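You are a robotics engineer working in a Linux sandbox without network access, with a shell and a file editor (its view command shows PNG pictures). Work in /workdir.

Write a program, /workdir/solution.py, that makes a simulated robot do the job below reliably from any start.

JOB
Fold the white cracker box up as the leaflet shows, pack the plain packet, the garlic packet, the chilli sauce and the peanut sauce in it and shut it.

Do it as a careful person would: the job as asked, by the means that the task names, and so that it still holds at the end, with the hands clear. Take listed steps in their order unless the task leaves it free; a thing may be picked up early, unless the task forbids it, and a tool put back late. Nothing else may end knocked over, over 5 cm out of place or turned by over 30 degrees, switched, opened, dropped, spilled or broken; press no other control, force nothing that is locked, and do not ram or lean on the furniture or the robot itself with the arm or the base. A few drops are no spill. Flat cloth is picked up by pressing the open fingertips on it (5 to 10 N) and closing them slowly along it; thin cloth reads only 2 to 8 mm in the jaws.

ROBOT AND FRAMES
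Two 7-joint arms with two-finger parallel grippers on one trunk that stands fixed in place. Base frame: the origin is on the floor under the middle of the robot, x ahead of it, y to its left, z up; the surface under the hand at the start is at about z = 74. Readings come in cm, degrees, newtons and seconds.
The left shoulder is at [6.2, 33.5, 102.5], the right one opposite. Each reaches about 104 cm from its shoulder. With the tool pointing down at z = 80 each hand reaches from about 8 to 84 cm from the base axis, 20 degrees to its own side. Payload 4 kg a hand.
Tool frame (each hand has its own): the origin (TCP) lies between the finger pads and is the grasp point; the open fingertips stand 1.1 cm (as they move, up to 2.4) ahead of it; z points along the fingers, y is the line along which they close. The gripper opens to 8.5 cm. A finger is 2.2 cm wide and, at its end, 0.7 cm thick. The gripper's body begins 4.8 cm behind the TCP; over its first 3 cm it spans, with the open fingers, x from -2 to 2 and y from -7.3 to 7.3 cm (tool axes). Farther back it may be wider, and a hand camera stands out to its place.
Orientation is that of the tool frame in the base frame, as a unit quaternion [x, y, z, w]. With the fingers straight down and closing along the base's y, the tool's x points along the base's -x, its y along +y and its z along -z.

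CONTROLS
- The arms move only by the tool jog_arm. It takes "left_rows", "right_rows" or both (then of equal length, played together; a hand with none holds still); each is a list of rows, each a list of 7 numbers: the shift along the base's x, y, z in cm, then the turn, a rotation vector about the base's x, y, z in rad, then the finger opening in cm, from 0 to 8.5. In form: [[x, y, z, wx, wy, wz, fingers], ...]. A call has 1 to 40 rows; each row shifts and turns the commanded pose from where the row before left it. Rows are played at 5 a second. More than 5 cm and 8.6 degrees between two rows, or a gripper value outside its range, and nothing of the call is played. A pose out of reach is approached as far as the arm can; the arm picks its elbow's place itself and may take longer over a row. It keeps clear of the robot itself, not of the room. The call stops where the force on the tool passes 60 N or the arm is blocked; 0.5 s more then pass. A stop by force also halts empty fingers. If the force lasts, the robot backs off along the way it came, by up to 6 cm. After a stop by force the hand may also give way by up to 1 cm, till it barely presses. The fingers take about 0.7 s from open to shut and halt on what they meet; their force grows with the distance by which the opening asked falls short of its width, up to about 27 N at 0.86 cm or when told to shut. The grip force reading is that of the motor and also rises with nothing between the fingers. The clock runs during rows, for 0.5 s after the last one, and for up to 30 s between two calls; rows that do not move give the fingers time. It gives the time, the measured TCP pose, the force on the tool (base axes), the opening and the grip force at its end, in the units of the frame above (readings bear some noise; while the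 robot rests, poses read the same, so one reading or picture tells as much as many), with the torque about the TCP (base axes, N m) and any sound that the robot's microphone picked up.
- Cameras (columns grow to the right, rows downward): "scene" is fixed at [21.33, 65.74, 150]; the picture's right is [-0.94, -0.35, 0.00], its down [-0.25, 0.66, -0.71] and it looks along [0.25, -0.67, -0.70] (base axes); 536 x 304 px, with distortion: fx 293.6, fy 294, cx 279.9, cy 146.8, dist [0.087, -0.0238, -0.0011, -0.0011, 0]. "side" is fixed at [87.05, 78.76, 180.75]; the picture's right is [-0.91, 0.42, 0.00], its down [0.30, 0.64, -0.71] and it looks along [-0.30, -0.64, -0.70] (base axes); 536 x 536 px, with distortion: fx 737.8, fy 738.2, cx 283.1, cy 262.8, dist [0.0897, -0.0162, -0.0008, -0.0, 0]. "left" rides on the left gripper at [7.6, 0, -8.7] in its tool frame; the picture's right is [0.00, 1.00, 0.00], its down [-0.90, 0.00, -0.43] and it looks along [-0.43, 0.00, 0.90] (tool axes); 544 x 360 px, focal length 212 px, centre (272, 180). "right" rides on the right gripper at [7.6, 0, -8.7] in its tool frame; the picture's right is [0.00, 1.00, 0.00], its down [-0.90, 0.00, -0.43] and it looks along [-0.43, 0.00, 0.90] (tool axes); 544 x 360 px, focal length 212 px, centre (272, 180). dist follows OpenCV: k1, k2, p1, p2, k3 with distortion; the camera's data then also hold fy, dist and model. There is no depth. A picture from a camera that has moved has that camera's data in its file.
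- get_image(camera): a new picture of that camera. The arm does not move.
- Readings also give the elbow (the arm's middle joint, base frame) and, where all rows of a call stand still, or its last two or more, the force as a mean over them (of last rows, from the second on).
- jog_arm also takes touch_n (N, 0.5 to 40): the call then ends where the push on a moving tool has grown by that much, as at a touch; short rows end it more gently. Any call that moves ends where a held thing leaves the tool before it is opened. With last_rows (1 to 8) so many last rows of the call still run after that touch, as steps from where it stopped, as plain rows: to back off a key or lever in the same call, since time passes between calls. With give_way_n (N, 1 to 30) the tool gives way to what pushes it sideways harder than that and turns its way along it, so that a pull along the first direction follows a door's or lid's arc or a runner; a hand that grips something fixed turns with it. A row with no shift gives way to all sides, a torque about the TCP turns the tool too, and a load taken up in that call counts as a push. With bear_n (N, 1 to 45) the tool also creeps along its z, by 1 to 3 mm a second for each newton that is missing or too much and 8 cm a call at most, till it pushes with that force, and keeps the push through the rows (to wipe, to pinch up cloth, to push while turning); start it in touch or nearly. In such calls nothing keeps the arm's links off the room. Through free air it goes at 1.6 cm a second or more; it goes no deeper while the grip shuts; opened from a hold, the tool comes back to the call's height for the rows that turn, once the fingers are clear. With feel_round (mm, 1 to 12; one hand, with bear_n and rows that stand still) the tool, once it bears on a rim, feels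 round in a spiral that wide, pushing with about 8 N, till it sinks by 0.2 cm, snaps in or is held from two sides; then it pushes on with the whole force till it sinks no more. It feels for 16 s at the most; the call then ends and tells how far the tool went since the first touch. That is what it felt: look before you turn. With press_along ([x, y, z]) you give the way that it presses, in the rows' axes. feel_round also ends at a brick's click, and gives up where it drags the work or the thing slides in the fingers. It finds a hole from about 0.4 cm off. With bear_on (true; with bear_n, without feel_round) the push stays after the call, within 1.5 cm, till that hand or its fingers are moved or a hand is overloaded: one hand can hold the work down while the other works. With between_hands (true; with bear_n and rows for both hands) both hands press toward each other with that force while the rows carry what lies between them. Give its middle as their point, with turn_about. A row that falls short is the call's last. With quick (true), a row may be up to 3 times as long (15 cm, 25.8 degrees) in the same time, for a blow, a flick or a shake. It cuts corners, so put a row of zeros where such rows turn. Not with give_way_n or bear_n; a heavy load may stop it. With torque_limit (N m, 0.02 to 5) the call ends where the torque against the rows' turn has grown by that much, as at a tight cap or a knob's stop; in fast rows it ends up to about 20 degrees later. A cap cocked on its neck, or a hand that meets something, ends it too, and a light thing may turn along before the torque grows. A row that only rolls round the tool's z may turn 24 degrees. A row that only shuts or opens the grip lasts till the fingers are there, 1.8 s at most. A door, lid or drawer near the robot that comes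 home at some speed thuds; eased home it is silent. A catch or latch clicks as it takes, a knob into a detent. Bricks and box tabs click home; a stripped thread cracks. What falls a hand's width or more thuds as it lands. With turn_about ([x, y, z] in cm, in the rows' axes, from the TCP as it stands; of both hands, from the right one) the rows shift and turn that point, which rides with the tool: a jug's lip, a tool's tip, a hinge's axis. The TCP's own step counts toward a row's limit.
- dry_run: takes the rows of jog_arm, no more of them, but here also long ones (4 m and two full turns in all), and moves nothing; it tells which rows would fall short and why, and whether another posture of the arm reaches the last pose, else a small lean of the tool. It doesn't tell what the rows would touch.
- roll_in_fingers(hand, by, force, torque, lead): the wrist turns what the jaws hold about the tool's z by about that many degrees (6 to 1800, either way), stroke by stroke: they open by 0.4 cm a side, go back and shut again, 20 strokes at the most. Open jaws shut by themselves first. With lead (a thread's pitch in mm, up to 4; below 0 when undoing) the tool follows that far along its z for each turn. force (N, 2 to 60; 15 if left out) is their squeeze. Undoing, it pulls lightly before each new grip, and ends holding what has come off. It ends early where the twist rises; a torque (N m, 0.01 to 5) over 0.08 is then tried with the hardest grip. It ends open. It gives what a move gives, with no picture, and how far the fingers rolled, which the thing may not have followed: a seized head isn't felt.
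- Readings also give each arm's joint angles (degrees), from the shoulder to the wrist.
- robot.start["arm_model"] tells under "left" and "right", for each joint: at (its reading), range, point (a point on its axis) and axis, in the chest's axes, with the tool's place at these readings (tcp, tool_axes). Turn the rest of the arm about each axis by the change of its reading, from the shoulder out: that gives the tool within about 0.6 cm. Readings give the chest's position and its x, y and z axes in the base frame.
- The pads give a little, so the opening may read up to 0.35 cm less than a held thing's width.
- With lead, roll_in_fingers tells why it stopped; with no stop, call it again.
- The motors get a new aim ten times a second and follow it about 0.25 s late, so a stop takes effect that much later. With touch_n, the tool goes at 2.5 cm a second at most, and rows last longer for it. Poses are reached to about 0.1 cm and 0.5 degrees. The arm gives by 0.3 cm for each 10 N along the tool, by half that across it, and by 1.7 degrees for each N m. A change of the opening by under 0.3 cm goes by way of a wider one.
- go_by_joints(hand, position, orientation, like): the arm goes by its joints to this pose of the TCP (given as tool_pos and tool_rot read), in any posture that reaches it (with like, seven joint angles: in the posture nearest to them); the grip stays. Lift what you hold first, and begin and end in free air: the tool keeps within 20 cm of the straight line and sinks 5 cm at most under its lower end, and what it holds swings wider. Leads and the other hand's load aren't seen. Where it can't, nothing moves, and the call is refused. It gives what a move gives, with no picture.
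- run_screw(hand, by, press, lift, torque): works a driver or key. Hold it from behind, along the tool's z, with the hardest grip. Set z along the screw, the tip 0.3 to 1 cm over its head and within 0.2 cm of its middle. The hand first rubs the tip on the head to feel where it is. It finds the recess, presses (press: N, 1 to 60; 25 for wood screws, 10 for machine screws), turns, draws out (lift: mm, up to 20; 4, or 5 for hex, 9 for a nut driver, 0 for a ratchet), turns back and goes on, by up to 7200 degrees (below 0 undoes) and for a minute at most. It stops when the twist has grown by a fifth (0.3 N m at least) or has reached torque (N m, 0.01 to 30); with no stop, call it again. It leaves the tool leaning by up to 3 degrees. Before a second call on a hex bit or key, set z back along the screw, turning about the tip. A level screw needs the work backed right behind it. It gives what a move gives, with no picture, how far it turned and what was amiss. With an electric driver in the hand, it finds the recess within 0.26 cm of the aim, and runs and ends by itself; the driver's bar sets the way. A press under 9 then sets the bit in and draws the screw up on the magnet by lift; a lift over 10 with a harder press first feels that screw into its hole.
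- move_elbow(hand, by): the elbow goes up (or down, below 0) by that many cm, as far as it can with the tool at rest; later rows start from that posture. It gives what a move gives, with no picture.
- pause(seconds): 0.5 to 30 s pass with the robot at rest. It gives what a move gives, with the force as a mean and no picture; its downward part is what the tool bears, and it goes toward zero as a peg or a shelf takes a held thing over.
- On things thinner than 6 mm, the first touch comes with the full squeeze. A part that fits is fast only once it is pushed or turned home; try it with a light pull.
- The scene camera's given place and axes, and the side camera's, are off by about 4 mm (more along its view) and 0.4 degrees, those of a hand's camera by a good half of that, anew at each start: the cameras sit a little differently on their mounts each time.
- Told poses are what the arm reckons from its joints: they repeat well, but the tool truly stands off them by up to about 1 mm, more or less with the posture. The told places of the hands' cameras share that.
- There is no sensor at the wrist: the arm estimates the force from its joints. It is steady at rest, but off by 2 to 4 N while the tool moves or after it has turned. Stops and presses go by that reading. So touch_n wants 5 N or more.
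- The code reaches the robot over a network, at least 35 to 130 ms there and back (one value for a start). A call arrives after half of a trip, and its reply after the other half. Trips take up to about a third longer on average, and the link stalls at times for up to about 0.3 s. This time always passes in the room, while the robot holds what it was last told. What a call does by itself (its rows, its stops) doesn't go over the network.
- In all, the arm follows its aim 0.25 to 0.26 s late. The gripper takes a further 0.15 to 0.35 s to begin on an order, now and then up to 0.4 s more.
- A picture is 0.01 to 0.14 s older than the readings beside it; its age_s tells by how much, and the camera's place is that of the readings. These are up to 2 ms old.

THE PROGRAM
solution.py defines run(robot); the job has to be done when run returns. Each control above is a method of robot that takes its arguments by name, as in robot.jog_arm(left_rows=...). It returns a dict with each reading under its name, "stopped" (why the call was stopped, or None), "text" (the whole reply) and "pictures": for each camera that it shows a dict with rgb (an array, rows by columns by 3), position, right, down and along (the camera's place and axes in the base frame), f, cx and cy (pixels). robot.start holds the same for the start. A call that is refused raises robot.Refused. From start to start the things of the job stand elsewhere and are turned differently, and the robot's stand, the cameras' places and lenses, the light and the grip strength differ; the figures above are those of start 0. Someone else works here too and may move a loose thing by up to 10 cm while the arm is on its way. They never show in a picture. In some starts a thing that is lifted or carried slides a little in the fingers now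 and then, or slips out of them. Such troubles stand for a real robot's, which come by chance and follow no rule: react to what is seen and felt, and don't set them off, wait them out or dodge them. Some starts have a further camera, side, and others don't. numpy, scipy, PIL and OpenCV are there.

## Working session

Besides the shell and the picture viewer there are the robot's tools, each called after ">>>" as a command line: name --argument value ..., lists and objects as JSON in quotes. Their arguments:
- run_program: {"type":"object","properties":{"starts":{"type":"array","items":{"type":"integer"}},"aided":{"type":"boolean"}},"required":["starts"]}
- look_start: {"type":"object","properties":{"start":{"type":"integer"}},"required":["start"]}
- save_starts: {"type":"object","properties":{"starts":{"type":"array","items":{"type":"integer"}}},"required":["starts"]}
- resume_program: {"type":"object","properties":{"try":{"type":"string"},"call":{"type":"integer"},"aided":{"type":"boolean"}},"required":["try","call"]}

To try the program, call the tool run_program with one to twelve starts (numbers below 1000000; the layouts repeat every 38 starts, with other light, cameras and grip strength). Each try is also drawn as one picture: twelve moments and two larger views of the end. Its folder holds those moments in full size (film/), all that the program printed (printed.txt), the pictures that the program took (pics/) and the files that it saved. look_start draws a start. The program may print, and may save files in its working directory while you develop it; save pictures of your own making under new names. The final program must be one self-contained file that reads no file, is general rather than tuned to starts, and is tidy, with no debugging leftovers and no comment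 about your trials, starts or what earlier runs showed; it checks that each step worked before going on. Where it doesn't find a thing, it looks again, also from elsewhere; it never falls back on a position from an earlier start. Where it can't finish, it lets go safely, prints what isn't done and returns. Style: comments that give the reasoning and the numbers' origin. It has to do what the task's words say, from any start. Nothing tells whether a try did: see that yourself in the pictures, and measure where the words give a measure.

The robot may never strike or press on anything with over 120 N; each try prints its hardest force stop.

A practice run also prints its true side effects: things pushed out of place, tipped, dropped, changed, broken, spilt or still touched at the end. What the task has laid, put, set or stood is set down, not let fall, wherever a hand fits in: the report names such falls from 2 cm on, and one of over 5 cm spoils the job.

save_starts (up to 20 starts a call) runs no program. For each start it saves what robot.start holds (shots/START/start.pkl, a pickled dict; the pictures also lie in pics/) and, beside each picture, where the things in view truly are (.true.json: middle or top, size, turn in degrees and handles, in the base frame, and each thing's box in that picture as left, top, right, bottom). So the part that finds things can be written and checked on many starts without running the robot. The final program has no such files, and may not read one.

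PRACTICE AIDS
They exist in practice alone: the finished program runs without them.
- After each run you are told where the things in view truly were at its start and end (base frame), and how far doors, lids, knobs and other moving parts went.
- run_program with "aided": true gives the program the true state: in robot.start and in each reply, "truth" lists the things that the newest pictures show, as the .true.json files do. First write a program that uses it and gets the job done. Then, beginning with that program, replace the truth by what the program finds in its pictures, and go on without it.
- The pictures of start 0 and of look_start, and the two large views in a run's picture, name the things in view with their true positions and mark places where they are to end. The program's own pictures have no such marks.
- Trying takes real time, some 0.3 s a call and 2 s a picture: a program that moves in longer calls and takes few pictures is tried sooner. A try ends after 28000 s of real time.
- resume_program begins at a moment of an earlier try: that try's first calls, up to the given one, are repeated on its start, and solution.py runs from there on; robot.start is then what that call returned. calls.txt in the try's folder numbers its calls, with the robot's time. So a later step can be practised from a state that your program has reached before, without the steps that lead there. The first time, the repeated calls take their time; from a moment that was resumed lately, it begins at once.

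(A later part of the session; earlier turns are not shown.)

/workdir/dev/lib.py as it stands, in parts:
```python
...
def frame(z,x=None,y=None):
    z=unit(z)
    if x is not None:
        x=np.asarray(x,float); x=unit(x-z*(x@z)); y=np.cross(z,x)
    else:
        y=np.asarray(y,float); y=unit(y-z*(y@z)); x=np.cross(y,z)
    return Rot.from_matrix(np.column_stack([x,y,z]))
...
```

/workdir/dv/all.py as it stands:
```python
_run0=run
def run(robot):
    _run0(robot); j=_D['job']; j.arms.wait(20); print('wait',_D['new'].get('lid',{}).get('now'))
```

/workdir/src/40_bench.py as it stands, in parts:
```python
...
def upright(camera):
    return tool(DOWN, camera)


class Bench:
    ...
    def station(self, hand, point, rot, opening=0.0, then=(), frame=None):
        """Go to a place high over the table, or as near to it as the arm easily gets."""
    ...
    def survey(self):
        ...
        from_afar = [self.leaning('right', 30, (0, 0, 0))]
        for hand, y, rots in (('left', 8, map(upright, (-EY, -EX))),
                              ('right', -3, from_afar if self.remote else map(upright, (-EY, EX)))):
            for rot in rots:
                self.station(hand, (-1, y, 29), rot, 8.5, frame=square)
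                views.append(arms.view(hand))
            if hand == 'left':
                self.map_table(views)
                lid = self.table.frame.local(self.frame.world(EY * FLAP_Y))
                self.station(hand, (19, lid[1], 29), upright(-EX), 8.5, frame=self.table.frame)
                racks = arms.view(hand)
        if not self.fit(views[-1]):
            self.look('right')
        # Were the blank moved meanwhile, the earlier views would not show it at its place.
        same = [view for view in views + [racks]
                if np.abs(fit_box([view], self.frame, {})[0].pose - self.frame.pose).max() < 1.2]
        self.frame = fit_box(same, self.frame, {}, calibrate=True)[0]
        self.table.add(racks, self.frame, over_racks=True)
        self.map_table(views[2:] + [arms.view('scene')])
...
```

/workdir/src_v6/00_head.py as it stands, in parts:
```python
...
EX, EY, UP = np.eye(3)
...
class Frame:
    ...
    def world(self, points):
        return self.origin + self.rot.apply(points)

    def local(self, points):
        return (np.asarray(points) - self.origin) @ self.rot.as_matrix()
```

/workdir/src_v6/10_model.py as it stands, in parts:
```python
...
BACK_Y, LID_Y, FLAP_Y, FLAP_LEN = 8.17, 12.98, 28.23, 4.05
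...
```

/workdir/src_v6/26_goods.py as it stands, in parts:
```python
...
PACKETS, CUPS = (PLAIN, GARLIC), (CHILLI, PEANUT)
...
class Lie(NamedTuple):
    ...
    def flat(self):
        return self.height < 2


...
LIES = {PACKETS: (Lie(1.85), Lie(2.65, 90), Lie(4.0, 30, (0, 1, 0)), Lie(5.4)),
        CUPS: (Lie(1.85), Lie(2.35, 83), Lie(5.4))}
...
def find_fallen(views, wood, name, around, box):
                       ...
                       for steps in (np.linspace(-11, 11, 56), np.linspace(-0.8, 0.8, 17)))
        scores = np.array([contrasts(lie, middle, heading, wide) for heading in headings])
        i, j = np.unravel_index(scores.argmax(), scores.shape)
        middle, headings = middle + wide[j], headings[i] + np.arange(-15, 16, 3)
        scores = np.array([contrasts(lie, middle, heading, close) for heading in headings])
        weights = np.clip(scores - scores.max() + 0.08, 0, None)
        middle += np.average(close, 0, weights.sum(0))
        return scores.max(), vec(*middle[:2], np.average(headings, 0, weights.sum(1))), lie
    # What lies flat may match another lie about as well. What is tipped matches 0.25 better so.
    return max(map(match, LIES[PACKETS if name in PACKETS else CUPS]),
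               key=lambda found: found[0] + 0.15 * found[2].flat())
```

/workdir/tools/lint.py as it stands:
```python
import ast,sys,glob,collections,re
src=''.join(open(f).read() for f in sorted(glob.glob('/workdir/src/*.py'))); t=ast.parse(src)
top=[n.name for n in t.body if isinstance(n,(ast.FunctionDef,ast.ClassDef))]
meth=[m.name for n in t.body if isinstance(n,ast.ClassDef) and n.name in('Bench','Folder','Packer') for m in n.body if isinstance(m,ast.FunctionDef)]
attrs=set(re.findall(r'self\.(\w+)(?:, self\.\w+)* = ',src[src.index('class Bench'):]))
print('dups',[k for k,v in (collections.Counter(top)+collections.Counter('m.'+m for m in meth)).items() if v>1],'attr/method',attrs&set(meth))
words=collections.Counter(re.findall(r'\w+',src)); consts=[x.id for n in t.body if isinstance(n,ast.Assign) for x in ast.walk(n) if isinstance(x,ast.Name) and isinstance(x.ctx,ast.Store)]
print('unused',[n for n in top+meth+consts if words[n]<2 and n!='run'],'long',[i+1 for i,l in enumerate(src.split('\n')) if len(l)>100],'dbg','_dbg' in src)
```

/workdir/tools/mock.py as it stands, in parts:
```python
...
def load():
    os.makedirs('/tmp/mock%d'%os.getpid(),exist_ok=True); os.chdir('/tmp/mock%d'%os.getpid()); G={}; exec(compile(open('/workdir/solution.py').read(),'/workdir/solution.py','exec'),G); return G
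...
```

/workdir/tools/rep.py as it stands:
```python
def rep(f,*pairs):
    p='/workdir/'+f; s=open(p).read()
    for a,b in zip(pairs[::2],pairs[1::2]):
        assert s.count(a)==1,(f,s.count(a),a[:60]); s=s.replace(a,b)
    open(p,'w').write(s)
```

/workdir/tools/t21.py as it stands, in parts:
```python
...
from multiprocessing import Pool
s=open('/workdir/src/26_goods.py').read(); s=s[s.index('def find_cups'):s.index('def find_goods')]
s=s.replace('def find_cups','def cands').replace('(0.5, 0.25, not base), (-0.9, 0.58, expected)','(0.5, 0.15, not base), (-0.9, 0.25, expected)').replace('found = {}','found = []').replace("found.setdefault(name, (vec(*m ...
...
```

```bash
cd /workdir && export OMP_NUM_THREADS=1 OPENBLAS_NUM_THREADS=1 && sed -n 1,60p src/20_vision.py | head -80; grep -n "^MAP\|^def grown\|^def paint\|^def footprint" -A3 src/20_vision.py | head -50
```

```text
# ---------------------------------------------------------------------------------------
# Seeing. Ratios of the colour channels do not change in shadow: log(R/B) is about 0.6
# higher on the wooden table than on the white card, whatever the light's cast.
# ---------------------------------------------------------------------------------------

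# Where the open or shut fingers can be in a hand camera's picture (columns, rows).
OWN_FINGERS = np.array([[(0, 360), (0, 275), (120, 250), (160, 200), (200, 205), (195, 300),
                         (349, 300), (344, 205), (384, 200), (424, 250), (544, 275), (544, 360)],
                        [(0, 360), (0, 330), (130, 285), (215, 250), (245, 205), (260, 205),
                         (284, 205), (299, 205), (329, 250), (414, 285), (544, 330), (544, 360)]])
BLEED = 0.5         # pixels by which bright card seems to reach beyond its edge
MAP_STEP = 0.5      # cell size of the views from above
MAP_X, MAP_Y = np.meshgrid(np.arange(10, 110, MAP_STEP), np.arange(-70, 100, MAP_STEP),
                           indexing='ij')
MAP = np.dstack([MAP_X, MAP_Y, np.full_like(MAP_X, TABLE_Z)])


class View:
    """A picture with its camera. `mount` corrects a hand camera's told place."""

    def __init__(self, camera, picture, opening=0.0, mount=None):
        self.camera, self.told = camera, picture
        self.hand = camera if camera in HANDS else None
        self.mount = np.zeros(6) if mount is None else mount
        self.axes = np.array([picture['right'], picture['down'], picture['along']], float)
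        self.focal = vec(picture['f'], picture.get('fy') or picture['f'])
        self.centre = vec(picture['cx'], picture['cy'])
        log = np.log(cv2.GaussianBlur(picture['rgb'].astype(np.float32), (0, 0), 0.7) + 4)
        # Channels: warmth, redness (green against the mean of red and blue), brightness.
        self.colour = np.dstack([log[..., 0] - log[..., 2],
                                 (log[..., 0] + log[..., 2]) / 2 - log[..., 1], log.mean(2)])
        if self.hand:
            own = np.zeros(log.shape[:2], np.uint8)
            cv2.fillPoly(own, [OWN_FINGERS[int(opening < 1)]], 1)
            if 1 <= opening < 8:
                own[200:] = 1
            self.colour[own > 0] = np.nan

    def place(self, mount=None):
        mount = self.mount if mount is None else mount
        return (self.told['position'] + mount[:3] @ self.axes,
                Rot.from_rotvec(np.radians(mount[3:])).as_matrix() @ self.axes)

    def project(self, points, mount=None):
        eye, axes = self.place(mount)
        local = (points - eye) @ axes.T
        depth = np.where(local[..., 2] > 1, local[..., 2], np.nan)
        x, y = local[..., 0] / depth, local[..., 1] / depth
        if self.told.get('dist') is not None:
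            k1, k2, p1, p2, k3 = self.told['dist']
            r = x * x + y * y
            r = np.where(r < 2.2, r, np.nan)    # farther out the lens formula folds back
            gain = 1 + k1 * r + k2 * r ** 2 + k3 * r ** 3
            x, y = (x * gain + 2 * p1 * x * y + p2 * (r + 2 * x * x),
                    y * gain + p1 * (r + 2 * y * y) + 2 * p2 * x * y)
        return np.stack([x, y], -1) * self.focal + self.centre

    def rays(self, pixels):
        """The directions in which a hand camera sees the pixels."""
        flat = (pixels - self.centre) / self.focal
12:MAP_STEP = 0.5      # cell size of the views from above
13:MAP_X, MAP_Y = np.meshgrid(np.arange(10, 110, MAP_STEP), np.arange(-70, 100, MAP_STEP),
14-                           indexing='ij')
15:MAP = np.dstack([MAP_X, MAP_Y, np.full_like(MAP_X, TABLE_Z)])
16-
17-
18-class View:
--
73:def paint(polygons):
74-    """Mask on the map's grid of polygons given in the base frame."""
75-    mask = np.zeros(MAP_X.shape, np.uint8)
76-    for polygon in polygons:
--
82:def footprint(frame, angles):
83-    return paint(faces[1] for faces in card_faces(frame, angles).values())
84-
85-
--
91:def grown(mask, by):
92-    size = 2 * int(round(by / MAP_STEP)) + 1
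93-    return cv2.dilate(mask, cv2.getStructuringElement(cv2.MORPH_ELLIPSE, (size, size)))
94-
```

```bash
cd /workdir && export OMP_NUM_THREADS=1 OPENBLAS_NUM_THREADS=1 && cat > /tmp/cl.py <<'E'
import pickle,sys,glob,numpy as np,cv2
sys.path.insert(0,'/workdir')
exec(''.join(open(f).read() for f in sorted(glob.glob('/workdir/src/*.py'))))
rows=[]
for d in sys.argv[1:]:
    S=pickle.load(open(f'runs/{d}/s_0.pkl','rb')); T=S['table']
    img=np.zeros((*T['free'].shape,3),np.uint8)
    img[T['free']]=(60,120,160); img[T['card']]=(200,200,200); img[T['clutter']]=(0,0,255)
    f=sorted(glob.glob(f'runs/{d}/v*_left.pkl'))
    f=[x for x in f if int(x.split('/v')[-1][:3])<=S['n']][2]
    D=pickle.load(open(f,'rb'))
    a=cv2.resize(img[::-1,::-1],None,fx=360/img.shape[0],fy=360/img.shape[0],interpolation=cv2.INTER_NEAREST)
    rows.append(np.hstack([a,D['pic']['rgb'][:,:,::-1]]))
cv2.imwrite('/tmp/cl.png',np.vstack(rows))
E
python3 /tmp/cl.py 106_start2544 103_start2544 104_start2825
```

```text
(no output)
```

View /tmp/cl.png

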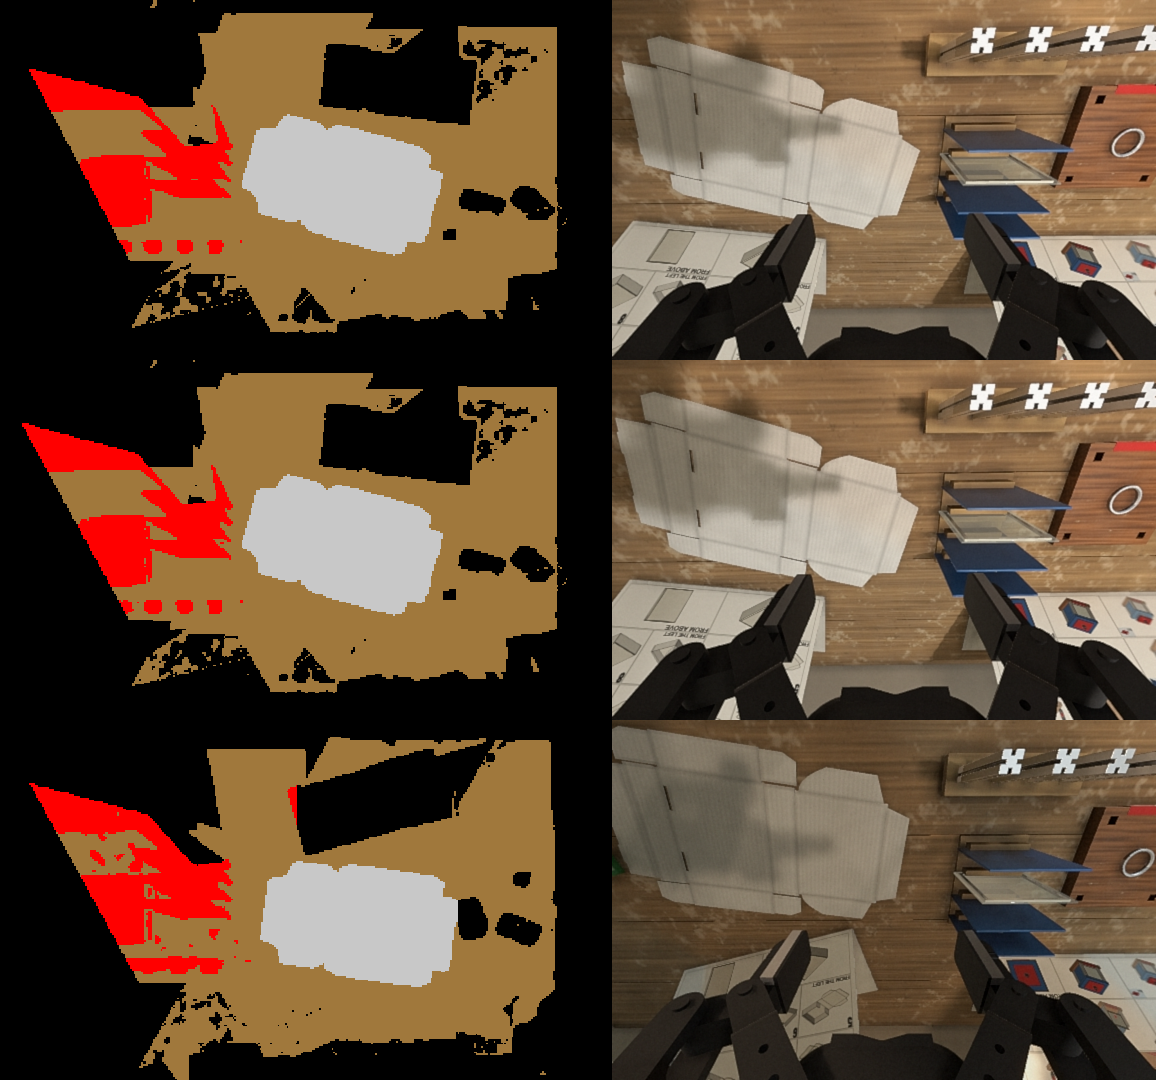

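```bash
cd /workdir && export OMP_NUM_THREADS=1 OPENBLAS_NUM_THREADS=1 && cp -r src src_v7 && python3 - <<'E'
import sys; sys.path.insert(0,'tools')
from rep import rep
rep('src/40_bench.py', """                lid = self.table.frame.local(self.frame.world(EY * FLAP_Y))
                self.station(hand, (19, lid[1], 29), upright(-EX), 8.5, frame=self.table.frame)
""", """                # The racks begin some 8 beyond the lid. Only from right above do the tops of
                # their posts show where the posts stand.
                end = self.table.frame.local(self.frame.world(EY * FLAP_Y))[1] + 8
                self.station(hand, (19, end, 29), upright(-EX), 8.5, frame=self.table.frame)
""")
rep('src/26_goods.py', """    # What lies flat may match another lie about as well. What is tipped matches 0.25 better so.
    return max(map(match, LIES[PACKETS if name in PACKETS else CUPS]),
               key=lambda found: found[0] + 0.15 * found[2].flat())
""", """    # What lies flat matches so by over 0.7, but may match another lie about as well.
    return max(map(match, LIES[PACKETS if name in PACKETS else CUPS]),
               key=lambda found: found[0] + 0.15 * (found[2].flat() and found[0] > 0.7))
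""")
E
grep -h FALLEN runs/10[2-6]*/log.txt | awk '{$1="";print}' | cut -c1-100 | sort | head -70; ./build all.py && python3 tools/kmock.py 30 23 36 11 1 2>&1 | tail -12 | cut -c1-200
```

```text
 chilli sauce (1.85, 0.0) head 150 c 0.87 err 0.1,-0.1 true 0 -129.0 z 1.7
 chilli sauce (1.85, 0.0) head 30 c 0.80 err -0.1,-0.2 true 0 150.0 z 1.7
 chilli sauce (1.85, 0.0) head 30 c 0.86 err 0.1,-0.1 true 0 -128.0 z 1.7
 chilli sauce (1.85, 0.0) head 45 c 0.36 err -0.9,-1.4 true 83 86.0 z 2.2
 chilli sauce (1.85, 0.0) head 45 c 0.90 err -0.2,0.2 true 0 59.0 z 1.7
 chilli sauce (2.35, 83) head 179 c 0.98 err -0.2,-0.1 true 83 142.0 z 2.5
 chilli sauce (2.35, 83) head 180 c 0.98 err -0.2,-0.1 true 83 142.0 z 2.5
 chilli sauce (2.35, 83) head 180 c 0.98 err -0.2,-0.2 true 83 142.0 z 2.5
 chilli sauce (2.35, 83) head 180 c 0.98 err -0.2,-0.2 true 83 142.0 z 2.5
 chilli sauce (2.35, 83) head 180 c 1.00 err -0.3,-0.1 true 83 180.0 z 2.5
 chilli sauce (2.35, 83) head 181 c 0.98 err -0.2,-0.2 true 83 142.0 z 2.5
 chilli sauce (2.35, 83) head 182 c 0.99 err -0.2,-0.2 true 83 -179.0 z 2.5
 chilli sauce (2.35, 83) head 183 c 0.99 err -0.2,-0.2 true 83 -178.0 z 2.5
 chilli sauce (2.35, 83) head 185 c 0.98 err -0.2,-0.2 true 83 -176.0 z 2.5
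 chilli sauce (2.35, 83) head 186 c 0.99 err -0.2,-0.1 true 83 -175.0 z 2.5
 chilli sauce (2.35, 83) head 92 c 0.97 err -0.0,-0.0 true 83 94.0 z 2.2
 garlic packet (1.85, 0.0) head 112 c 0.91 err -0.1,-0.2 true 0 113.0 z 1.7
 garlic packet (1.85, 0.0) head 118 c 0.91 err -0.2,-0.3 true 0 118.0 z 1.7
 garlic packet (1.85, 0.0) head 129 c 0.94 err -0.1,-0.1 true 0 -52.0 z 1.7
 garlic packet (1.85, 0.0) head 151 c 0.44 err -0.2,0.1 true 0 151.0 z 1.7
 garlic packet (1.85, 0.0) head 164 c 0.67 err -0.3,0.1 true 0 164.0 z 1.7
 garlic packet (1.85, 0.0) head 51 c 0.76 err -0.2,0.1 true 0 52.0 z 1.7
 garlic packet (2.65, 90) head -4 c 0.83 err -0.1,-0.2 true 90 177.0 z 2.5
 garlic packet (2.65, 90) head -4 c 0.84 err -0.1,-0.2 true 90 177.0 z 2.5
 garlic packet (2.65, 90) head -4 c 0.86 err -0.1,-0.2 true 90 177.0 z 2.5
 garlic packet (2.65, 90) head -4 c 0.86 err -0.1,-0.2 true 90 177.0 z 2.5
 garlic packet (2.65, 90) head -5 c 0.85 err -0.1,-0.1 true 90 175.0 z 2.5
 garlic packet (2.65, 90) head 168 c 0.89 err -0.1,-0.2 true 90 168.0 z 2.5
 garlic packet (2.65, 90) head 170 c 0.83 err -0.1,-0.0 true 90 -10.0 z 2.5
 garlic packet (2.65, 90) head 172 c 0.89 err -0.1,0.0 true 90 -9.0 z 2.5
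 garlic packet (2.65, 90) head 186 c 0.77 err -0.4,-0.1 true 90 6.0 z 2.8
 garlic packet (2.65, 90) head 187 c 0.77 err -0.4,-0.1 true 90 7.0 z 2.8
 garlic packet (2.65, 90) head 187 c 0.77 err -0.4,-0.1 true 90 7.0 z 2.8
 garlic packet (2.65, 90) head 187 c 0.78 err -0.4,-0.1 true 90 6.0 z 2.8
 garlic packet (2.65, 90) head 6 c 0.76 err -0.4,-0.2 true 90 7.0 z 2.8
 garlic packet (2.65, 90) head 6 c 0.77 err -0.4,-0.1 true 90 7.0 z 2.8
 garlic packet (2.65, 90) head 6 c 0.78 err -0.4,-0.1 true 90 6.0 z 2.8
 garlic packet (2.65, 90) head 7 c 0.76 err -0.3,-0.1 true 90 7.0 z 2.8
 garlic packet (2.65, 90) head 7 c 0.77 err -0.3,-0.1 true 90 7.0 z 2.8
 garlic packet (2.65, 90) head 7 c 0.78 err -0.3,-0.1 true 90 7.0 z 2.8
 peanut sauce (1.85, 0.0) head 225 c 0.88 err 0.0,-0.1 true 0 108.0 z 1.7
 peanut sauce (1.85, 0.0) head 45 c 0.86 err 0.1,-0.1 true 0 108.0 z 1.7
 peanut sauce (2.35, 83) head 202 c 0.97 err -0.0,-0.3 true 83 -168.0 z 2.5
 peanut sauce (2.35, 83) head 202 c 0.98 err -0.0,-0.3 true 83 -168.0 z 2.5
 peanut sauce (2.35, 83) head 202 c 0.99 err -0.0,-0.2 true 83 -168.0 z 2.5
 peanut sauce (2.35, 83) head 203 c 0.99 err -0.0,-0.2 true 83 -168.0 z 2.5
 peanut sauce (2.35, 83) head 203 c 1.00 err 0.0,-0.3 true 83 -168.0 z 2.5
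 peanut sauce (2.35, 83) head 231 c 0.99 err -2.7,0.5 true 83 62.0 z 2.2
 peanut sauce (2.35, 83) head 231 c 0.99 err -2.8,0.4 true 83 62.0 z 2.2
 peanut sauce (2.35, 83) head 233 c 0.99 err -2.8,0.4 true 83 62.0 z 2.2
 peanut sauce (2.35, 83) head 234 c 0.99 err -2.9,0.4 true 83 62.0 z 2.2
 peanut sauce (2.35, 83) head 236 c 1.00 err 2.1,-1.3 true 83 62.0 z 2.2
 peanut sauce (2.35, 83) head 257 c 0.88 err 6.4,6.8 true 83 -4.0 z 2.2
 peanut sauce (2.35, 83) head 261 c 0.86 err 6.5,5.4 true 83 -4.0 z 2.2
 peanut sauce (2.35, 83) head 261 c 0.87 err 6.5,7.6 true 83 -4.0 z 2.2
 peanut sauce (2.35, 83) head 272 c 0.79 err 6.4,6.0 true 83 -4.0 z 2.2
 peanut sauce (2.35, 83) head 274 c 0.81 err 6.6,5.9 true 83 -4.0 z 2.2
 plain packet (1.85, 0.0) head -1 c 0.63 err -0.1,-0.3 true 0 -1.0 z 1.7
 plain packet (1.85, 0.0) head 0 c 0.59 err -0.4,0.3 true 90 4.0 z 2.5
 plain packet (1.85, 0.0) head 143 c 0.78 err -0.0,-0.2 true 0 144.0 z 1.7
 plain packet (1.85, 0.0) head 164 c 0.78 err 0.1,-0.1 true 0 166.0 z 1.7
 plain packet (1.85, 0.0) head 170 c 0.92 err -0.0,0.1 true 0 169.0 z 1.7
 plain packet (1.85, 0.0) head 29 c 0.81 err -0.0,-0.1 true 0 29.0 z 1.7
 plain packet (1.85, 0.0) head 42 c 0.90 err 0.2,-0.0 true 0 43.0 z 1.7
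 plain packet (1.85, 0.0) head 43 c 0.94 err 0.2,0.1 true 0 43.0 z 1.7
 plain packet (1.85, 0.0) head 45 c 0.90 err -0.1,-0.1 true 0 45.0 z 1.7
 plain packet (1.85, 0.0) head 75 c 0.61 err -0.5,-0.4 true 90 77.0 z 2.5
 plain packet (2.65, 90) head -1 c 0.67 err -0.5,0.0 true 90 179.0 z 2.8
 plain packet (2.65, 90) head -1 c 0.67 err -0.5,0.1 true 90 179.0 z 2.8
 plain packet (2.65, 90) head -1 c 0.70 err -0.4,-0.1 true 90 178.0 z 2.8
30 t606 c277 apart2.7@33 wall2.2@268 lim10@255r[9,33,-18,135,50,26,24] miss0@330 end-49.5@0 q6r16@138 elb12.3@271 q6l24@32 
23 t599 c278 apart0.8@52 wall9.8@298 lim0@12r[74,21,74,97,-20,78,-175] miss0@331 end-49.5@0 q6r23@141 elb17@233 q6l24@33 
36 t585 c275 apart2.7@33 wall5.7@254 lim6@11r[77,26,84,97,-26,81,-169] miss0@328 end-54.5@0 q6r25@25 elb16.3@139 q6l25@195 
11 t601 c278 apart2.7@33 wall5@273 lim0@11r[74,20,74,97,-20,78,-175] miss0@331 end-49.5@0 q6r21@139 elb13.6@139 q6l25@102 
1 t666 c292 apart2.7@60 wall2.6@310 lim5@321l[-44,38,-56,140,124,28,-105] miss0@348 end-49.5@0 q6r17@173 elb16.7@92 q6l7@322 
```

```bash
cd /workdir && cp src_v7/26_goods.py src/26_goods.py && python3 tools/lint.py; ./build all.py
```

```text
dups [] attr/method set()
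unused [] long [] dbg False
```

>>> run_program --starts '[3146,3139,3152,3127,3148,3117,3184,3177,3190,3129]' --aided true

```text
start 3146: the program ran to its end; ended at 923 s after 395 calls; force stops 0; side effects: none; picture: runs/108_start3146/film.png
truly, at the start (base frame, cm): white cracker box middle [45.7, -0.4, 74.1], turned 3.0 degrees; plain packet middle [33.5, -27.4, 75.7], turned 96.0 degrees; white cracker box inside top [45.7, -0.2, 74.3], turned 3.0 degrees; garlic packet middle [52.8, -41.5, 75.7], turned -48.0 degrees; chilli sauce middle [62.3, -30.4, 75.7], turned 153.0 degrees; peanut sauce middle [46.5, -30.2, 75.7], turned -31.0 degrees; white cracker box left side middle [33.7, -1.0, 74.1], turned to 0.0 degrees (shut 90.0, open 0.0); white cracker box left back ear middle [33.1, 9.5, 74.1], turned to 0.0 degrees (shut 90.0, open 0.0); white cracker box back wall middle [45.1, 10.2, 74.1], turned to -0.0 degrees (shut 90.0, open 0.0); white cracker box left front ear middle [34.3, -11.8, 74.1], turned to -0.0 degrees (shut 90.0, open 0.0); white cracker box front wall middle [46.3, -10.9, 74.1], turned to -0.0 degrees (shut 90.0, open 0.0); white cracker box wall top middle [46.5, -13.7, 74.1], turned to -0.0 degrees (shut 90.0, open 0.0); white cracker box left lid wing middle [33.5, 19.9, 74.1], turned to 0.0 degrees (shut 90.0, open 0.0); white cracker box inner wall middle [46.6, -16.4, 74.1], turned to 0.0 degrees (shut 90.0, open 0.0); white cracker box right side middle [57.8, 0.3, 74.1], turned to 0.0 degrees (shut 90.0, open 0.0); white cracker box lid middle [44.6, 20.2, 74.1], turned to 0.0 degrees (shut 90.0, open 0.0)
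truly, at the end (base frame, cm): white cracker box middle [45.7, -5.9, 74.1], turned 0.0 degrees; plain packet middle [43.1, -2.0, 76.0], turned 180.0 degrees; white cracker box inside top [45.7, -5.7, 74.3], turned 0.0 degrees; garlic packet middle [42.9, -8.7, 76.0], turned -1.0 degrees; chilli sauce middle [51.1, -2.1, 76.0], turned 152.0 degrees; peanut sauce middle [50.8, -8.9, 76.0], turned -31.0 degrees; white cracker box left lid wing middle [36.8, -5.4, 77.2], turned to 98.6 degrees (shut 90.0, open 0.0); white cracker box left side middle [36.1, -5.8, 76.6], turned to 90.4 degrees (shut 90.0, open 0.0); white cracker box left front ear middle [39.0, -13.7, 76.5], turned to 89.6 degrees (shut 90.0, open 0.0); white cracker box wall top middle [45.7, -13.7, 78.9], turned to 91.2 degrees (shut 90.0, open 0.0); white cracker box lid middle [45.7, -5.1, 79.1], turned to 91.8 degrees (shut 90.0, open 0.0); white cracker box lid flap middle [45.7, -12.9, 77.2], turned to 87.7 degrees (shut 90.0, open 0.0); white cracker box inner wall middle [45.7, -13.3, 76.6], turned to 87.9 degrees (shut 90.0, open 0.0); white cracker box front wall middle [45.7, -14.0, 76.6], turned to 89.4 degrees (shut 90.0, open 0.0); white cracker box left back ear middle [38.8, 2.0, 76.5], turned to 89.4 degrees (shut 90.0, open 0.0); white cracker box back wall middle [45.8, 2.4, 76.6], turned to 87.4 degrees (shut 90.0, open 0.0)
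truly, parts that move: white cracker box left side turns from 90 (shut) to 0 (open) degrees: 0 at the start, 0 to 161.3 on the way, 90.4 at the end; white cracker box left back ear turns from 90 (shut) to 0 (open) degrees: 0 at the start, -78.9 to 152 on the way, 89.4 at the end; white cracker box back wall turns from 90 (shut) to 0 (open) degrees: -0 at the start, -0.2 to 90.5 on the way, 87.4 at the end; white cracker box left front ear turns from 90 (shut) to 0 (open) degrees: -0 at the start, -78.9 to 141.6 on the way, 89.6 at the end; white cracker box front wall turns from 90 (shut) to 0 (open) degrees: -0 at the start, -0.1 to 91 on the way, 89.4 at the end; white cracker box wall top turns from 90 (shut) to 0 (open) degrees: -0 at the start, -0 to 97.8 on the way, 91.2 at the end; white cracker box left lid wing turns from 90 (shut) to 0 (open) degrees: 0 at the start, 0 to 172 on the way, 98.6 at the end; white cracker box inner wall turns from 90 (shut) to 0 (open) degrees: 0 at the start, -1.5 to 108.6 on the way, 87.9 at the end

start 3139: the program ran to its end; ended at 838 s after 381 calls; force stops 0; side effects: none; picture: runs/108_start3139/film.png
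truly, at the start (base frame, cm): white cracker box middle [43.7, 5.4, 74.1], turned -5.0 degrees; plain packet middle [28.8, -19.1, 75.7], turned 5.0 degrees; white cracker box inside top [43.7, 5.6, 74.3], turned -5.0 degrees; garlic packet middle [41.4, -31.0, 75.7], turned 9.0 degrees; chilli sauce middle [50.0, -20.5, 75.7], turned 101.0 degrees; peanut sauce middle [56.9, -33.4, 75.7], turned -54.0 degrees; white cracker box right back ear middle [56.5, 14.9, 74.1], turned to 0.0 degrees (shut 90.0, open 0.0); white cracker box right side middle [55.7, 4.4, 74.1], turned to 0.0 degrees (shut 90.0, open 0.0); white cracker box back wall middle [44.5, 16.0, 74.1], turned to -0.0 degrees (shut 90.0, open 0.0); white cracker box right lid wing middle [56.4, 25.4, 74.1], turned to 0.0 degrees (shut 90.0, open 0.0); white cracker box right front ear middle [54.8, -6.3, 74.1], turned to -0.0 degrees (shut 90.0, open 0.0); white cracker box lid middle [45.4, 26.0, 74.1], turned to 0.0 degrees (shut 90.0, open 0.0); white cracker box front wall middle [42.8, -5.1, 74.1], turned to -0.0 degrees (shut 90.0, open 0.0); white cracker box wall top middle [42.6, -7.9, 74.1], turned to -0.0 degrees (shut 90.0, open 0.0); white cracker box left back ear middle [32.5, 16.9, 74.1], turned to 0.0 degrees (shut 90.0, open 0.0); white cracker box left side middle [31.6, 6.4, 74.1], turned to 0.0 degrees (shut 90.0, open 0.0)
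truly, at the end (base frame, cm): white cracker box middle [48.4, -6.1, 74.1], turned 0.0 degrees; plain packet middle [45.8, -2.1, 76.0], turned 0.0 degrees; white cracker box inside top [48.4, -5.9, 74.3], turned 0.0 degrees; garlic packet middle [45.7, -8.9, 76.0], turned 0.0 degrees; chilli sauce middle [53.6, -2.1, 76.0], turned 100.0 degrees; peanut sauce middle [53.5, -8.9, 76.0], turned -54.0 degrees; white cracker box left lid wing middle [39.5, -5.7, 77.1], turned to 98.7 degrees (shut 90.0, open 0.0); white cracker box left side middle [38.8, -6.1, 76.6], turned to 90.2 degrees (shut 90.0, open 0.0); white cracker box left front ear middle [41.7, -13.9, 76.5], turned to 89.6 degrees (shut 90.0, open 0.0); white cracker box wall top middle [48.4, -13.9, 78.9], turned to 92.1 degrees (shut 90.0, open 0.0); white cracker box lid middle [48.4, -5.4, 78.9], turned to 92.7 degrees (shut 90.0, open 0.0); white cracker box lid flap middle [48.4, -13.1, 77.0], turned to 87.0 degrees (shut 90.0, open 0.0); white cracker box left back ear middle [41.4, 1.8, 76.5], turned to 89.4 degrees (shut 90.0, open 0.0); white cracker box inner wall middle [48.4, -13.5, 76.6], turned to 87.0 degrees (shut 90.0, open 0.0); white cracker box front wall middle [48.4, -14.2, 76.6], turned to 89.4 degrees (shut 90.0, open 0.0); white cracker box back wall middle [48.4, 2.2, 76.6], turned to 87.4 degrees (shut 90.0, open 0.0)
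truly, parts that move: white cracker box right back ear turns from 90 (shut) to 0 (open) degrees: 0 at the start, -78.9 to 152.1 on the way, 88.3 at the end; white cracker box right side turns from 90 (shut) to 0 (open) degrees: 0 at the start, 0 to 161.2 on the way, 90.3 at the end; white cracker box back wall turns from 90 (shut) to 0 (open) degrees: -0 at the start, -0.2 to 90.5 on the way, 87.4 at the end; white cracker box right lid wing turns from 90 (shut) to 0 (open) degrees: 0 at the start, 0 to 172 on the way, 100.6 at the end; white cracker box right front ear turns from 90 (shut) to 0 (open) degrees: -0 at the start, -78.9 to 142.8 on the way, 89.6 at the end; white cracker box lid turns from 90 (shut) to 0 (open) degrees: 0 at the start, -1.9 to 92.7 on the way, 92.7 at the end; white cracker box front wall turns from 90 (shut) to 0 (open) degrees: -0 at the start, -0 to 91.4 on the way, 89.4 at the end; white cracker box wall top turns from 90 (shut) to 0 (open) degrees: -0 at the start, -0 to 98.1 on the way, 92.1 at the end

start 3152: the program ran to its end; ended at 812 s after 371 calls; force stops 0; side effects: none; picture: runs/108_start3152/film.png
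truly, at the start (base frame, cm): white cracker box middle [57.2, -1.6, 74.1], turned -16.0 degrees; plain packet middle [53.0, -47.1, 75.7], turned 45.0 degrees; white cracker box inside top [57.3, -1.5, 74.3], turned -16.0 degrees; garlic packet middle [53.7, -33.3, 75.7], turned 74.0 degrees; chilli sauce middle [44.8, -25.3, 75.7], turned -165.0 degrees; peanut sauce middle [62.5, -31.6, 75.7], turned -6.0 degrees; white cracker box back wall middle [60.1, 8.5, 74.1], turned to -0.0 degrees (shut 90.0, open 0.0); white cracker box left back ear middle [48.5, 11.8, 74.1], turned to 0.0 degrees (shut 90.0, open 0.0); white cracker box left side middle [45.6, 1.7, 74.1], turned to 0.0 degrees (shut 90.0, open 0.0); white cracker box left lid wing middle [52.3, 21.5, 74.1], turned to 0.0 degrees (shut 90.0, open 0.0); white cracker box lid middle [62.8, 18.2, 74.1], turned to 0.0 degrees (shut 90.0, open 0.0); white cracker box right back ear middle [71.7, 5.2, 74.1], turned to 0.0 degrees (shut 90.0, open 0.0); white cracker box front wall middle [54.3, -11.8, 74.1], turned to -0.0 degrees (shut 90.0, open 0.0); white cracker box right side middle [68.8, -4.9, 74.1], turned to 0.0 degrees (shut 90.0, open 0.0); white cracker box left front ear middle [42.7, -8.7, 74.1], turned to -0.0 degrees (shut 90.0, open 0.0); white cracker box right lid wing middle [73.6, 15.5, 74.1], turned to 0.0 degrees (shut 90.0, open 0.0)
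truly, at the end (base frame, cm): white cracker box middle [46.6, -12.9, 74.1], turned 5.0 degrees; plain packet middle [43.6, -9.0, 76.0], turned 6.0 degrees; white cracker box inside top [46.6, -12.7, 74.3], turned 5.0 degrees; garlic packet middle [44.1, -15.8, 76.0], turned 5.0 degrees; chilli sauce middle [51.4, -8.7, 76.0], turned -159.0 degrees; peanut sauce middle [52.0, -15.2, 76.0], turned -2.0 degrees; white cracker box left lid wing middle [37.7, -13.3, 77.1], turned to 98.6 degrees (shut 90.0, open 0.0); white cracker box left side middle [37.0, -13.8, 76.6], turned to 90.0 degrees (shut 90.0, open 0.0); white cracker box left front ear middle [40.6, -21.3, 76.5], turned to 89.6 degrees (shut 90.0, open 0.0); white cracker box wall top middle [47.3, -20.7, 78.9], turned to 92.1 degrees (shut 90.0, open 0.0); white cracker box lid middle [46.6, -12.2, 78.9], turned to 92.9 degrees (shut 90.0, open 0.0); white cracker box lid flap middle [47.2, -19.9, 76.9], turned to 86.7 degrees (shut 90.0, open 0.0); white cracker box left back ear middle [39.0, -5.7, 76.5], turned to 89.4 degrees (shut 90.0, open 0.0); white cracker box inner wall middle [47.3, -20.3, 76.6], turned to 87.0 degrees (shut 90.0, open 0.0); white cracker box front wall middle [47.4, -21.1, 76.6], turned to 89.4 degrees (shut 90.0, open 0.0); white cracker box back wall middle [45.9, -4.7, 76.6], turned to 87.4 degrees (shut 90.0, open 0.0)
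truly, parts that move: white cracker box back wall turns from 90 (shut) to 0 (open) degrees: -0 at the start, -0.2 to 90.5 on the way, 87.4 at the end; white cracker box left back ear turns from 90 (shut) to 0 (open) degrees: 0 at the start, -78.9 to 149.9 on the way, 89.4 at the end; white cracker box left side turns from 90 (shut) to 0 (open) degrees: 0 at the start, 0 to 161 on the way, 90 at the end; white cracker box left lid wing turns from 90 (shut) to 0 (open) degrees: 0 at the start, 0 to 172 on the way, 98.6 at the end; white cracker box lid turns from 90 (shut) to 0 (open) degrees: 0 at the start, -11.5 to 92.9 on the way, 92.9 at the end; white cracker box right back ear turns from 90 (shut) to 0 (open) degrees: 0 at the start, -78.9 to 151.6 on the way, 87 at the end; white cracker box front wall turns from 90 (shut) to 0 (open) degrees: -0 at the start, -0 to 91 on the way, 89.4 at the end; white cracker box right side turns from 90 (shut) to 0 (open) degrees: 0 at the start, 0 to 161.3 on the way, 90 at the end

start 3127: the program ran to its end; ended at 898 s after 397 calls; force stops 0; side effects: none; picture: runs/108_start3127/film.png
truly, at the start (base frame, cm): white cracker box middle [50.3, -0.6, 74.1], turned -14.0 degrees; plain packet middle [38.7, -26.4, 75.7], turned 77.0 degrees; white cracker box inside top [50.4, -0.4, 74.3], turned -14.0 degrees; garlic packet middle [43.8, -42.5, 75.7], turned -146.0 degrees; chilli sauce middle [72.1, -16.8, 75.7], turned -23.0 degrees; peanut sauce middle [56.9, -32.3, 75.7], turned -45.0 degrees; white cracker box back wall middle [52.9, 9.7, 74.1], turned to -0.0 degrees (shut 90.0, open 0.0); white cracker box right back ear middle [64.6, 6.8, 74.1], turned to 0.0 degrees (shut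 90.0, open 0.0); white cracker box lid middle [55.3, 19.5, 74.1], turned to 0.0 degrees (shut 90.0, open 0.0); white cracker box left back ear middle [41.2, 12.5, 74.1], turned to 0.0 degrees (shut 90.0, open 0.0); white cracker box right side middle [62.1, -3.5, 74.1], turned to 0.0 degrees (shut 90.0, open 0.0); white cracker box right lid wing middle [66.1, 17.1, 74.1], turned to 0.0 degrees (shut 90.0, open 0.0); white cracker box left side middle [38.6, 2.3, 74.1], turned to 0.0 degrees (shut 90.0, open 0.0); white cracker box left lid wing middle [44.6, 22.4, 74.1], turned to 0.0 degrees (shut 90.0, open 0.0); white cracker box front wall middle [47.8, -10.8, 74.1], turned to -0.0 degrees (shut 90.0, open 0.0); white cracker box lid flap middle [57.6, 28.8, 74.1], turned to 0.0 degrees (shut 90.0, open 0.0)
truly, at the end (base frame, cm): white cracker box middle [49.1, -5.0, 74.1], turned -2.0 degrees; plain packet middle [46.6, -1.0, 76.0], turned -1.0 degrees; white cracker box inside top [49.1, -4.9, 74.3], turned -2.0 degrees; garlic packet middle [46.4, -7.7, 76.0], turned 179.0 degrees; chilli sauce middle [54.3, -1.6, 76.0], turned -25.0 degrees; peanut sauce middle [54.0, -8.1, 76.0], turned -47.0 degrees; white cracker box left lid wing middle [40.1, -4.4, 77.1], turned to 97.5 degrees (shut 90.0, open 0.0); white cracker box left side middle [39.4, -4.7, 76.6], turned to 90.0 degrees (shut 90.0, open 0.0); white cracker box left front ear middle [42.1, -12.7, 76.6], turned to 89.6 degrees (shut 90.0, open 0.0); white cracker box wall top middle [48.8, -12.9, 78.9], turned to 92.1 degrees (shut 90.0, open 0.0); white cracker box lid middle [49.1, -4.3, 79.0], turned to 92.5 degrees (shut 90.0, open 0.0); white cracker box lid flap middle [48.9, -12.0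, 77.0], turned to 87.1 degrees (shut 90.0, open 0.0); white cracker box left back ear middle [42.3, 3.0, 76.5], turned to 89.4 degrees (shut 90.0, open 0.0); white cracker box inner wall middle [48.8, -12.5, 76.6], turned to 87.0 degrees (shut 90.0, open 0.0); white cracker box front wall middle [48.8, -13.2, 76.6], turned to 89.4 degrees (shut 90.0, open 0.0); white cracker box back wall middle [49.3, 3.2, 76.6], turned to 87.4 degrees (shut 90.0, open 0.0)
truly, parts that move: white cracker box back wall turns from 90 (shut) to 0 (open) degrees: -0 at the start, -0.2 to 90.5 on the way, 87.4 at the end; white cracker box right back ear turns from 90 (shut) to 0 (open) degrees: 0 at the start, -78.8 to 154.2 on the way, 88.8 at the end; white cracker box lid turns from 90 (shut) to 0 (open) degrees: 0 at the start, -1.8 to 92.5 on the way, 92.5 at the end; white cracker box left back ear turns from 90 (shut) to 0 (open) degrees: 0 at the start, -78.9 to 153.2 on the way, 89.4 at the end; white cracker box right side turns from 90 (shut) to 0 (open) degrees: 0 at the start, 0 to 161.2 on the way, 90.1 at the end; white cracker box right lid wing turns from 90 (shut) to 0 (open) degrees: 0 at the start, 0 to 172 on the way, 100.6 at the end; white cracker box left side turns from 90 (shut) to 0 (open) degrees: 0 at the start, 0 to 161.3 on the way, 90 at the end; white cracker box left lid wing turns from 90 (shut) to 0 (open) degrees: 0 at the start, 0 to 172 on the way, 97.5 at the end

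start 3148: the program ran to its end; ended at 877 s after 397 calls; force stops 0; side effects: none; picture: runs/108_start3148/film.png
truly, at the start (base frame, cm): white cracker box middle [52.8, -9.6, 74.1], turned -17.0 degrees; plain packet middle [38.8, -36.3, 75.7], turned -11.0 degrees; white cracker box inside top [52.8, -9.5, 74.3], turned -17.0 degrees; garlic packet middle [49.6, -39.2, 75.7], turned -83.0 degrees; chilli sauce middle [67.3, -33.2, 75.7], turned -55.0 degrees; peanut sauce middle [61.1, -42.1, 75.7], turned -126.0 degrees; white cracker box left side middle [41.2, -6.1, 74.1], turned to 0.0 degrees (shut 90.0, open 0.0); white cracker box left back ear middle [44.4, 4.0, 74.1], turned to 0.0 degrees (shut 90.0, open 0.0); white cracker box left front ear middle [38.1, -16.3, 74.1], turned to 0.0 degrees (shut 90.0, open 0.0); white cracker box back wall middle [55.9, 0.5, 74.1], turned to 0.0 degrees (shut 90.0, open 0.0); white cracker box front wall middle [49.6, -19.7, 74.1], turned to -0.0 degrees (shut 90.0, open 0.0); white cracker box wall top middle [48.8, -22.3, 74.2], turned to -0.0 degrees (shut 90.0, open 0.0); white cracker box left lid wing middle [48.4, 13.6, 74.1], turned to 0.0 degrees (shut 90.0, open 0.0); white cracker box inner wall middle [48.0, -24.9, 74.2], turned to 0.0 degrees (shut 90.0, open 0.0); white cracker box lid middle [58.9, 10.1, 74.1], turned to -0.0 degrees (shut 90.0, open 0.0); white cracker box right side middle [64.3, -13.2, 74.1], turned to 0.0 degrees (shut 90.0, open 0.0)
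truly, at the end (base frame, cm): white cracker box middle [49.0, -4.8, 74.1], turned -1.0 degrees; plain packet middle [46.4, -0.7, 76.0], turned -1.0 degrees; white cracker box inside top [49.0, -4.6, 74.3], turned -1.0 degrees; garlic packet middle [46.4, -7.5, 76.0], turned -2.0 degrees; chilli sauce middle [54.1, -1.1, 76.0], turned -57.0 degrees; peanut sauce middle [54.7, -7.7, 76.0], turned -52.0 degrees; white cracker box left lid wing middle [40.1, -4.2, 77.2], turned to 99.4 degrees (shut 90.0, open 0.0); white cracker box left side middle [39.3, -4.6, 76.6], turned to 89.9 degrees (shut 90.0, open 0.0); white cracker box left front ear middle [42.1, -12.5, 76.6], turned to 89.6 degrees (shut 90.0, open 0.0); white cracker box wall top middle [48.8, -12.6, 78.9], turned to 92.2 degrees (shut 90.0, open 0.0); white cracker box lid middle [49.0, -4.1, 79.0], turned to 92.3 degrees (shut 90.0, open 0.0); white cracker box lid flap middle [48.8, -11.8, 77.1], turned to 87.3 degrees (shut 90.0, open 0.0); white cracker box inner wall middle [48.8, -12.2, 76.6], turned to 87.0 degrees (shut 90.0, open 0.0); white cracker box left back ear middle [42.2, 3.2, 76.5], turned to 89.4 degrees (shut 90.0, open 0.0); white cracker box front wall middle [48.8, -12.9, 76.6], turned to 89.4 degrees (shut 90.0, open 0.0); white cracker box back wall middle [49.2, 3.5, 76.6], turned to 87.4 degrees (shut 90.0, open 0.0)
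truly, parts that move: white cracker box left side turns from 90 (shut) to 0 (open) degrees: 0 at the start, 0 to 161.4 on the way, 89.9 at the end; white cracker box left back ear turns from 90 (shut) to 0 (open) degrees: 0 at the start, -78.9 to 150.4 on the way, 89.4 at the end; white cracker box left front ear turns from 90 (shut) to 0 (open) degrees: 0 at the start, -78.9 to 139.6 on the way, 89.6 at the end; white cracker box back wall turns from 90 (shut) to 0 (open) degrees: 0 at the start, -0.2 to 90.5 on the way, 87.4 at the end; white cracker box front wall turns from 90 (shut) to 0 (open) degrees: -0 at the start, -0.1 to 91 on the way, 89.4 at the end; white cracker box wall top turns from 90 (shut) to 0 (open) degrees: -0 at the start, -0 to 98.1 on the way, 92.2 at the end; white cracker box left lid wing turns from 90 (shut) to 0 (open) degrees: 0 at the start, 0 to 172 on the way, 99.4 at the end; white cracker box inner wall turns from 90 (shut) to 0 (open) degrees: 0 at the start, -1.4 to 108.4 on the way, 87 at the end

start 3117: the program ran to its end; ended at 997 s after 429 calls; force stops 0; side effects: none; picture: runs/108_start3117/film.png
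truly, at the start (base frame, cm): white cracker box middle [53.1, 47.2, 74.1], turned 47.0 degrees; plain packet middle [59.7, 15.2, 75.7], turned 112.0 degrees; white cracker box inside top [53.0, 47.3, 74.3], turned 47.0 degrees; garlic packet middle [66.6, 23.0, 75.7], turned 159.0 degrees; chilli sauce middle [75.0, 29.6, 75.7], turned 59.0 degrees; peanut sauce middle [86.5, 25.0, 75.7], turned 102.0 degrees; white cracker box back wall middle [45.4, 54.5, 74.1], turned to -0.0 degrees (shut 90.0, open 0.0); white cracker box right side middle [61.4, 56.0, 74.1], turned to 0.0 degrees (shut 90.0, open 0.0); white cracker box right back ear middle [53.7, 63.2, 74.1], turned to 0.0 degrees (shut 90.0, open 0.0); white cracker box front wall middle [60.8, 39.9, 74.1], turned to -0.0 degrees (shut 90.0, open 0.0); white cracker box right front ear middle [69.2, 48.6, 74.1], turned to -0.0 degrees (shut 90.0, open 0.0); white cracker box lid middle [38.1, 61.4, 74.1], turned to 0.0 degrees (shut 90.0, open 0.0); white cracker box left side middle [44.8, 38.4, 74.1], turned to 0.0 degrees (shut 90.0, open 0.0); white cracker box left back ear middle [37.2, 45.7, 74.1], turned to 0.0 degrees (shut 90.0, open 0.0); white cracker box right lid wing middle [45.5, 69.6, 74.1], turned to 0.0 degrees (shut 90.0, open 0.0); white cracker box wall top middle [62.8, 38.0, 74.1], turned to -0.0 degrees (shut 90.0, open 0.0)
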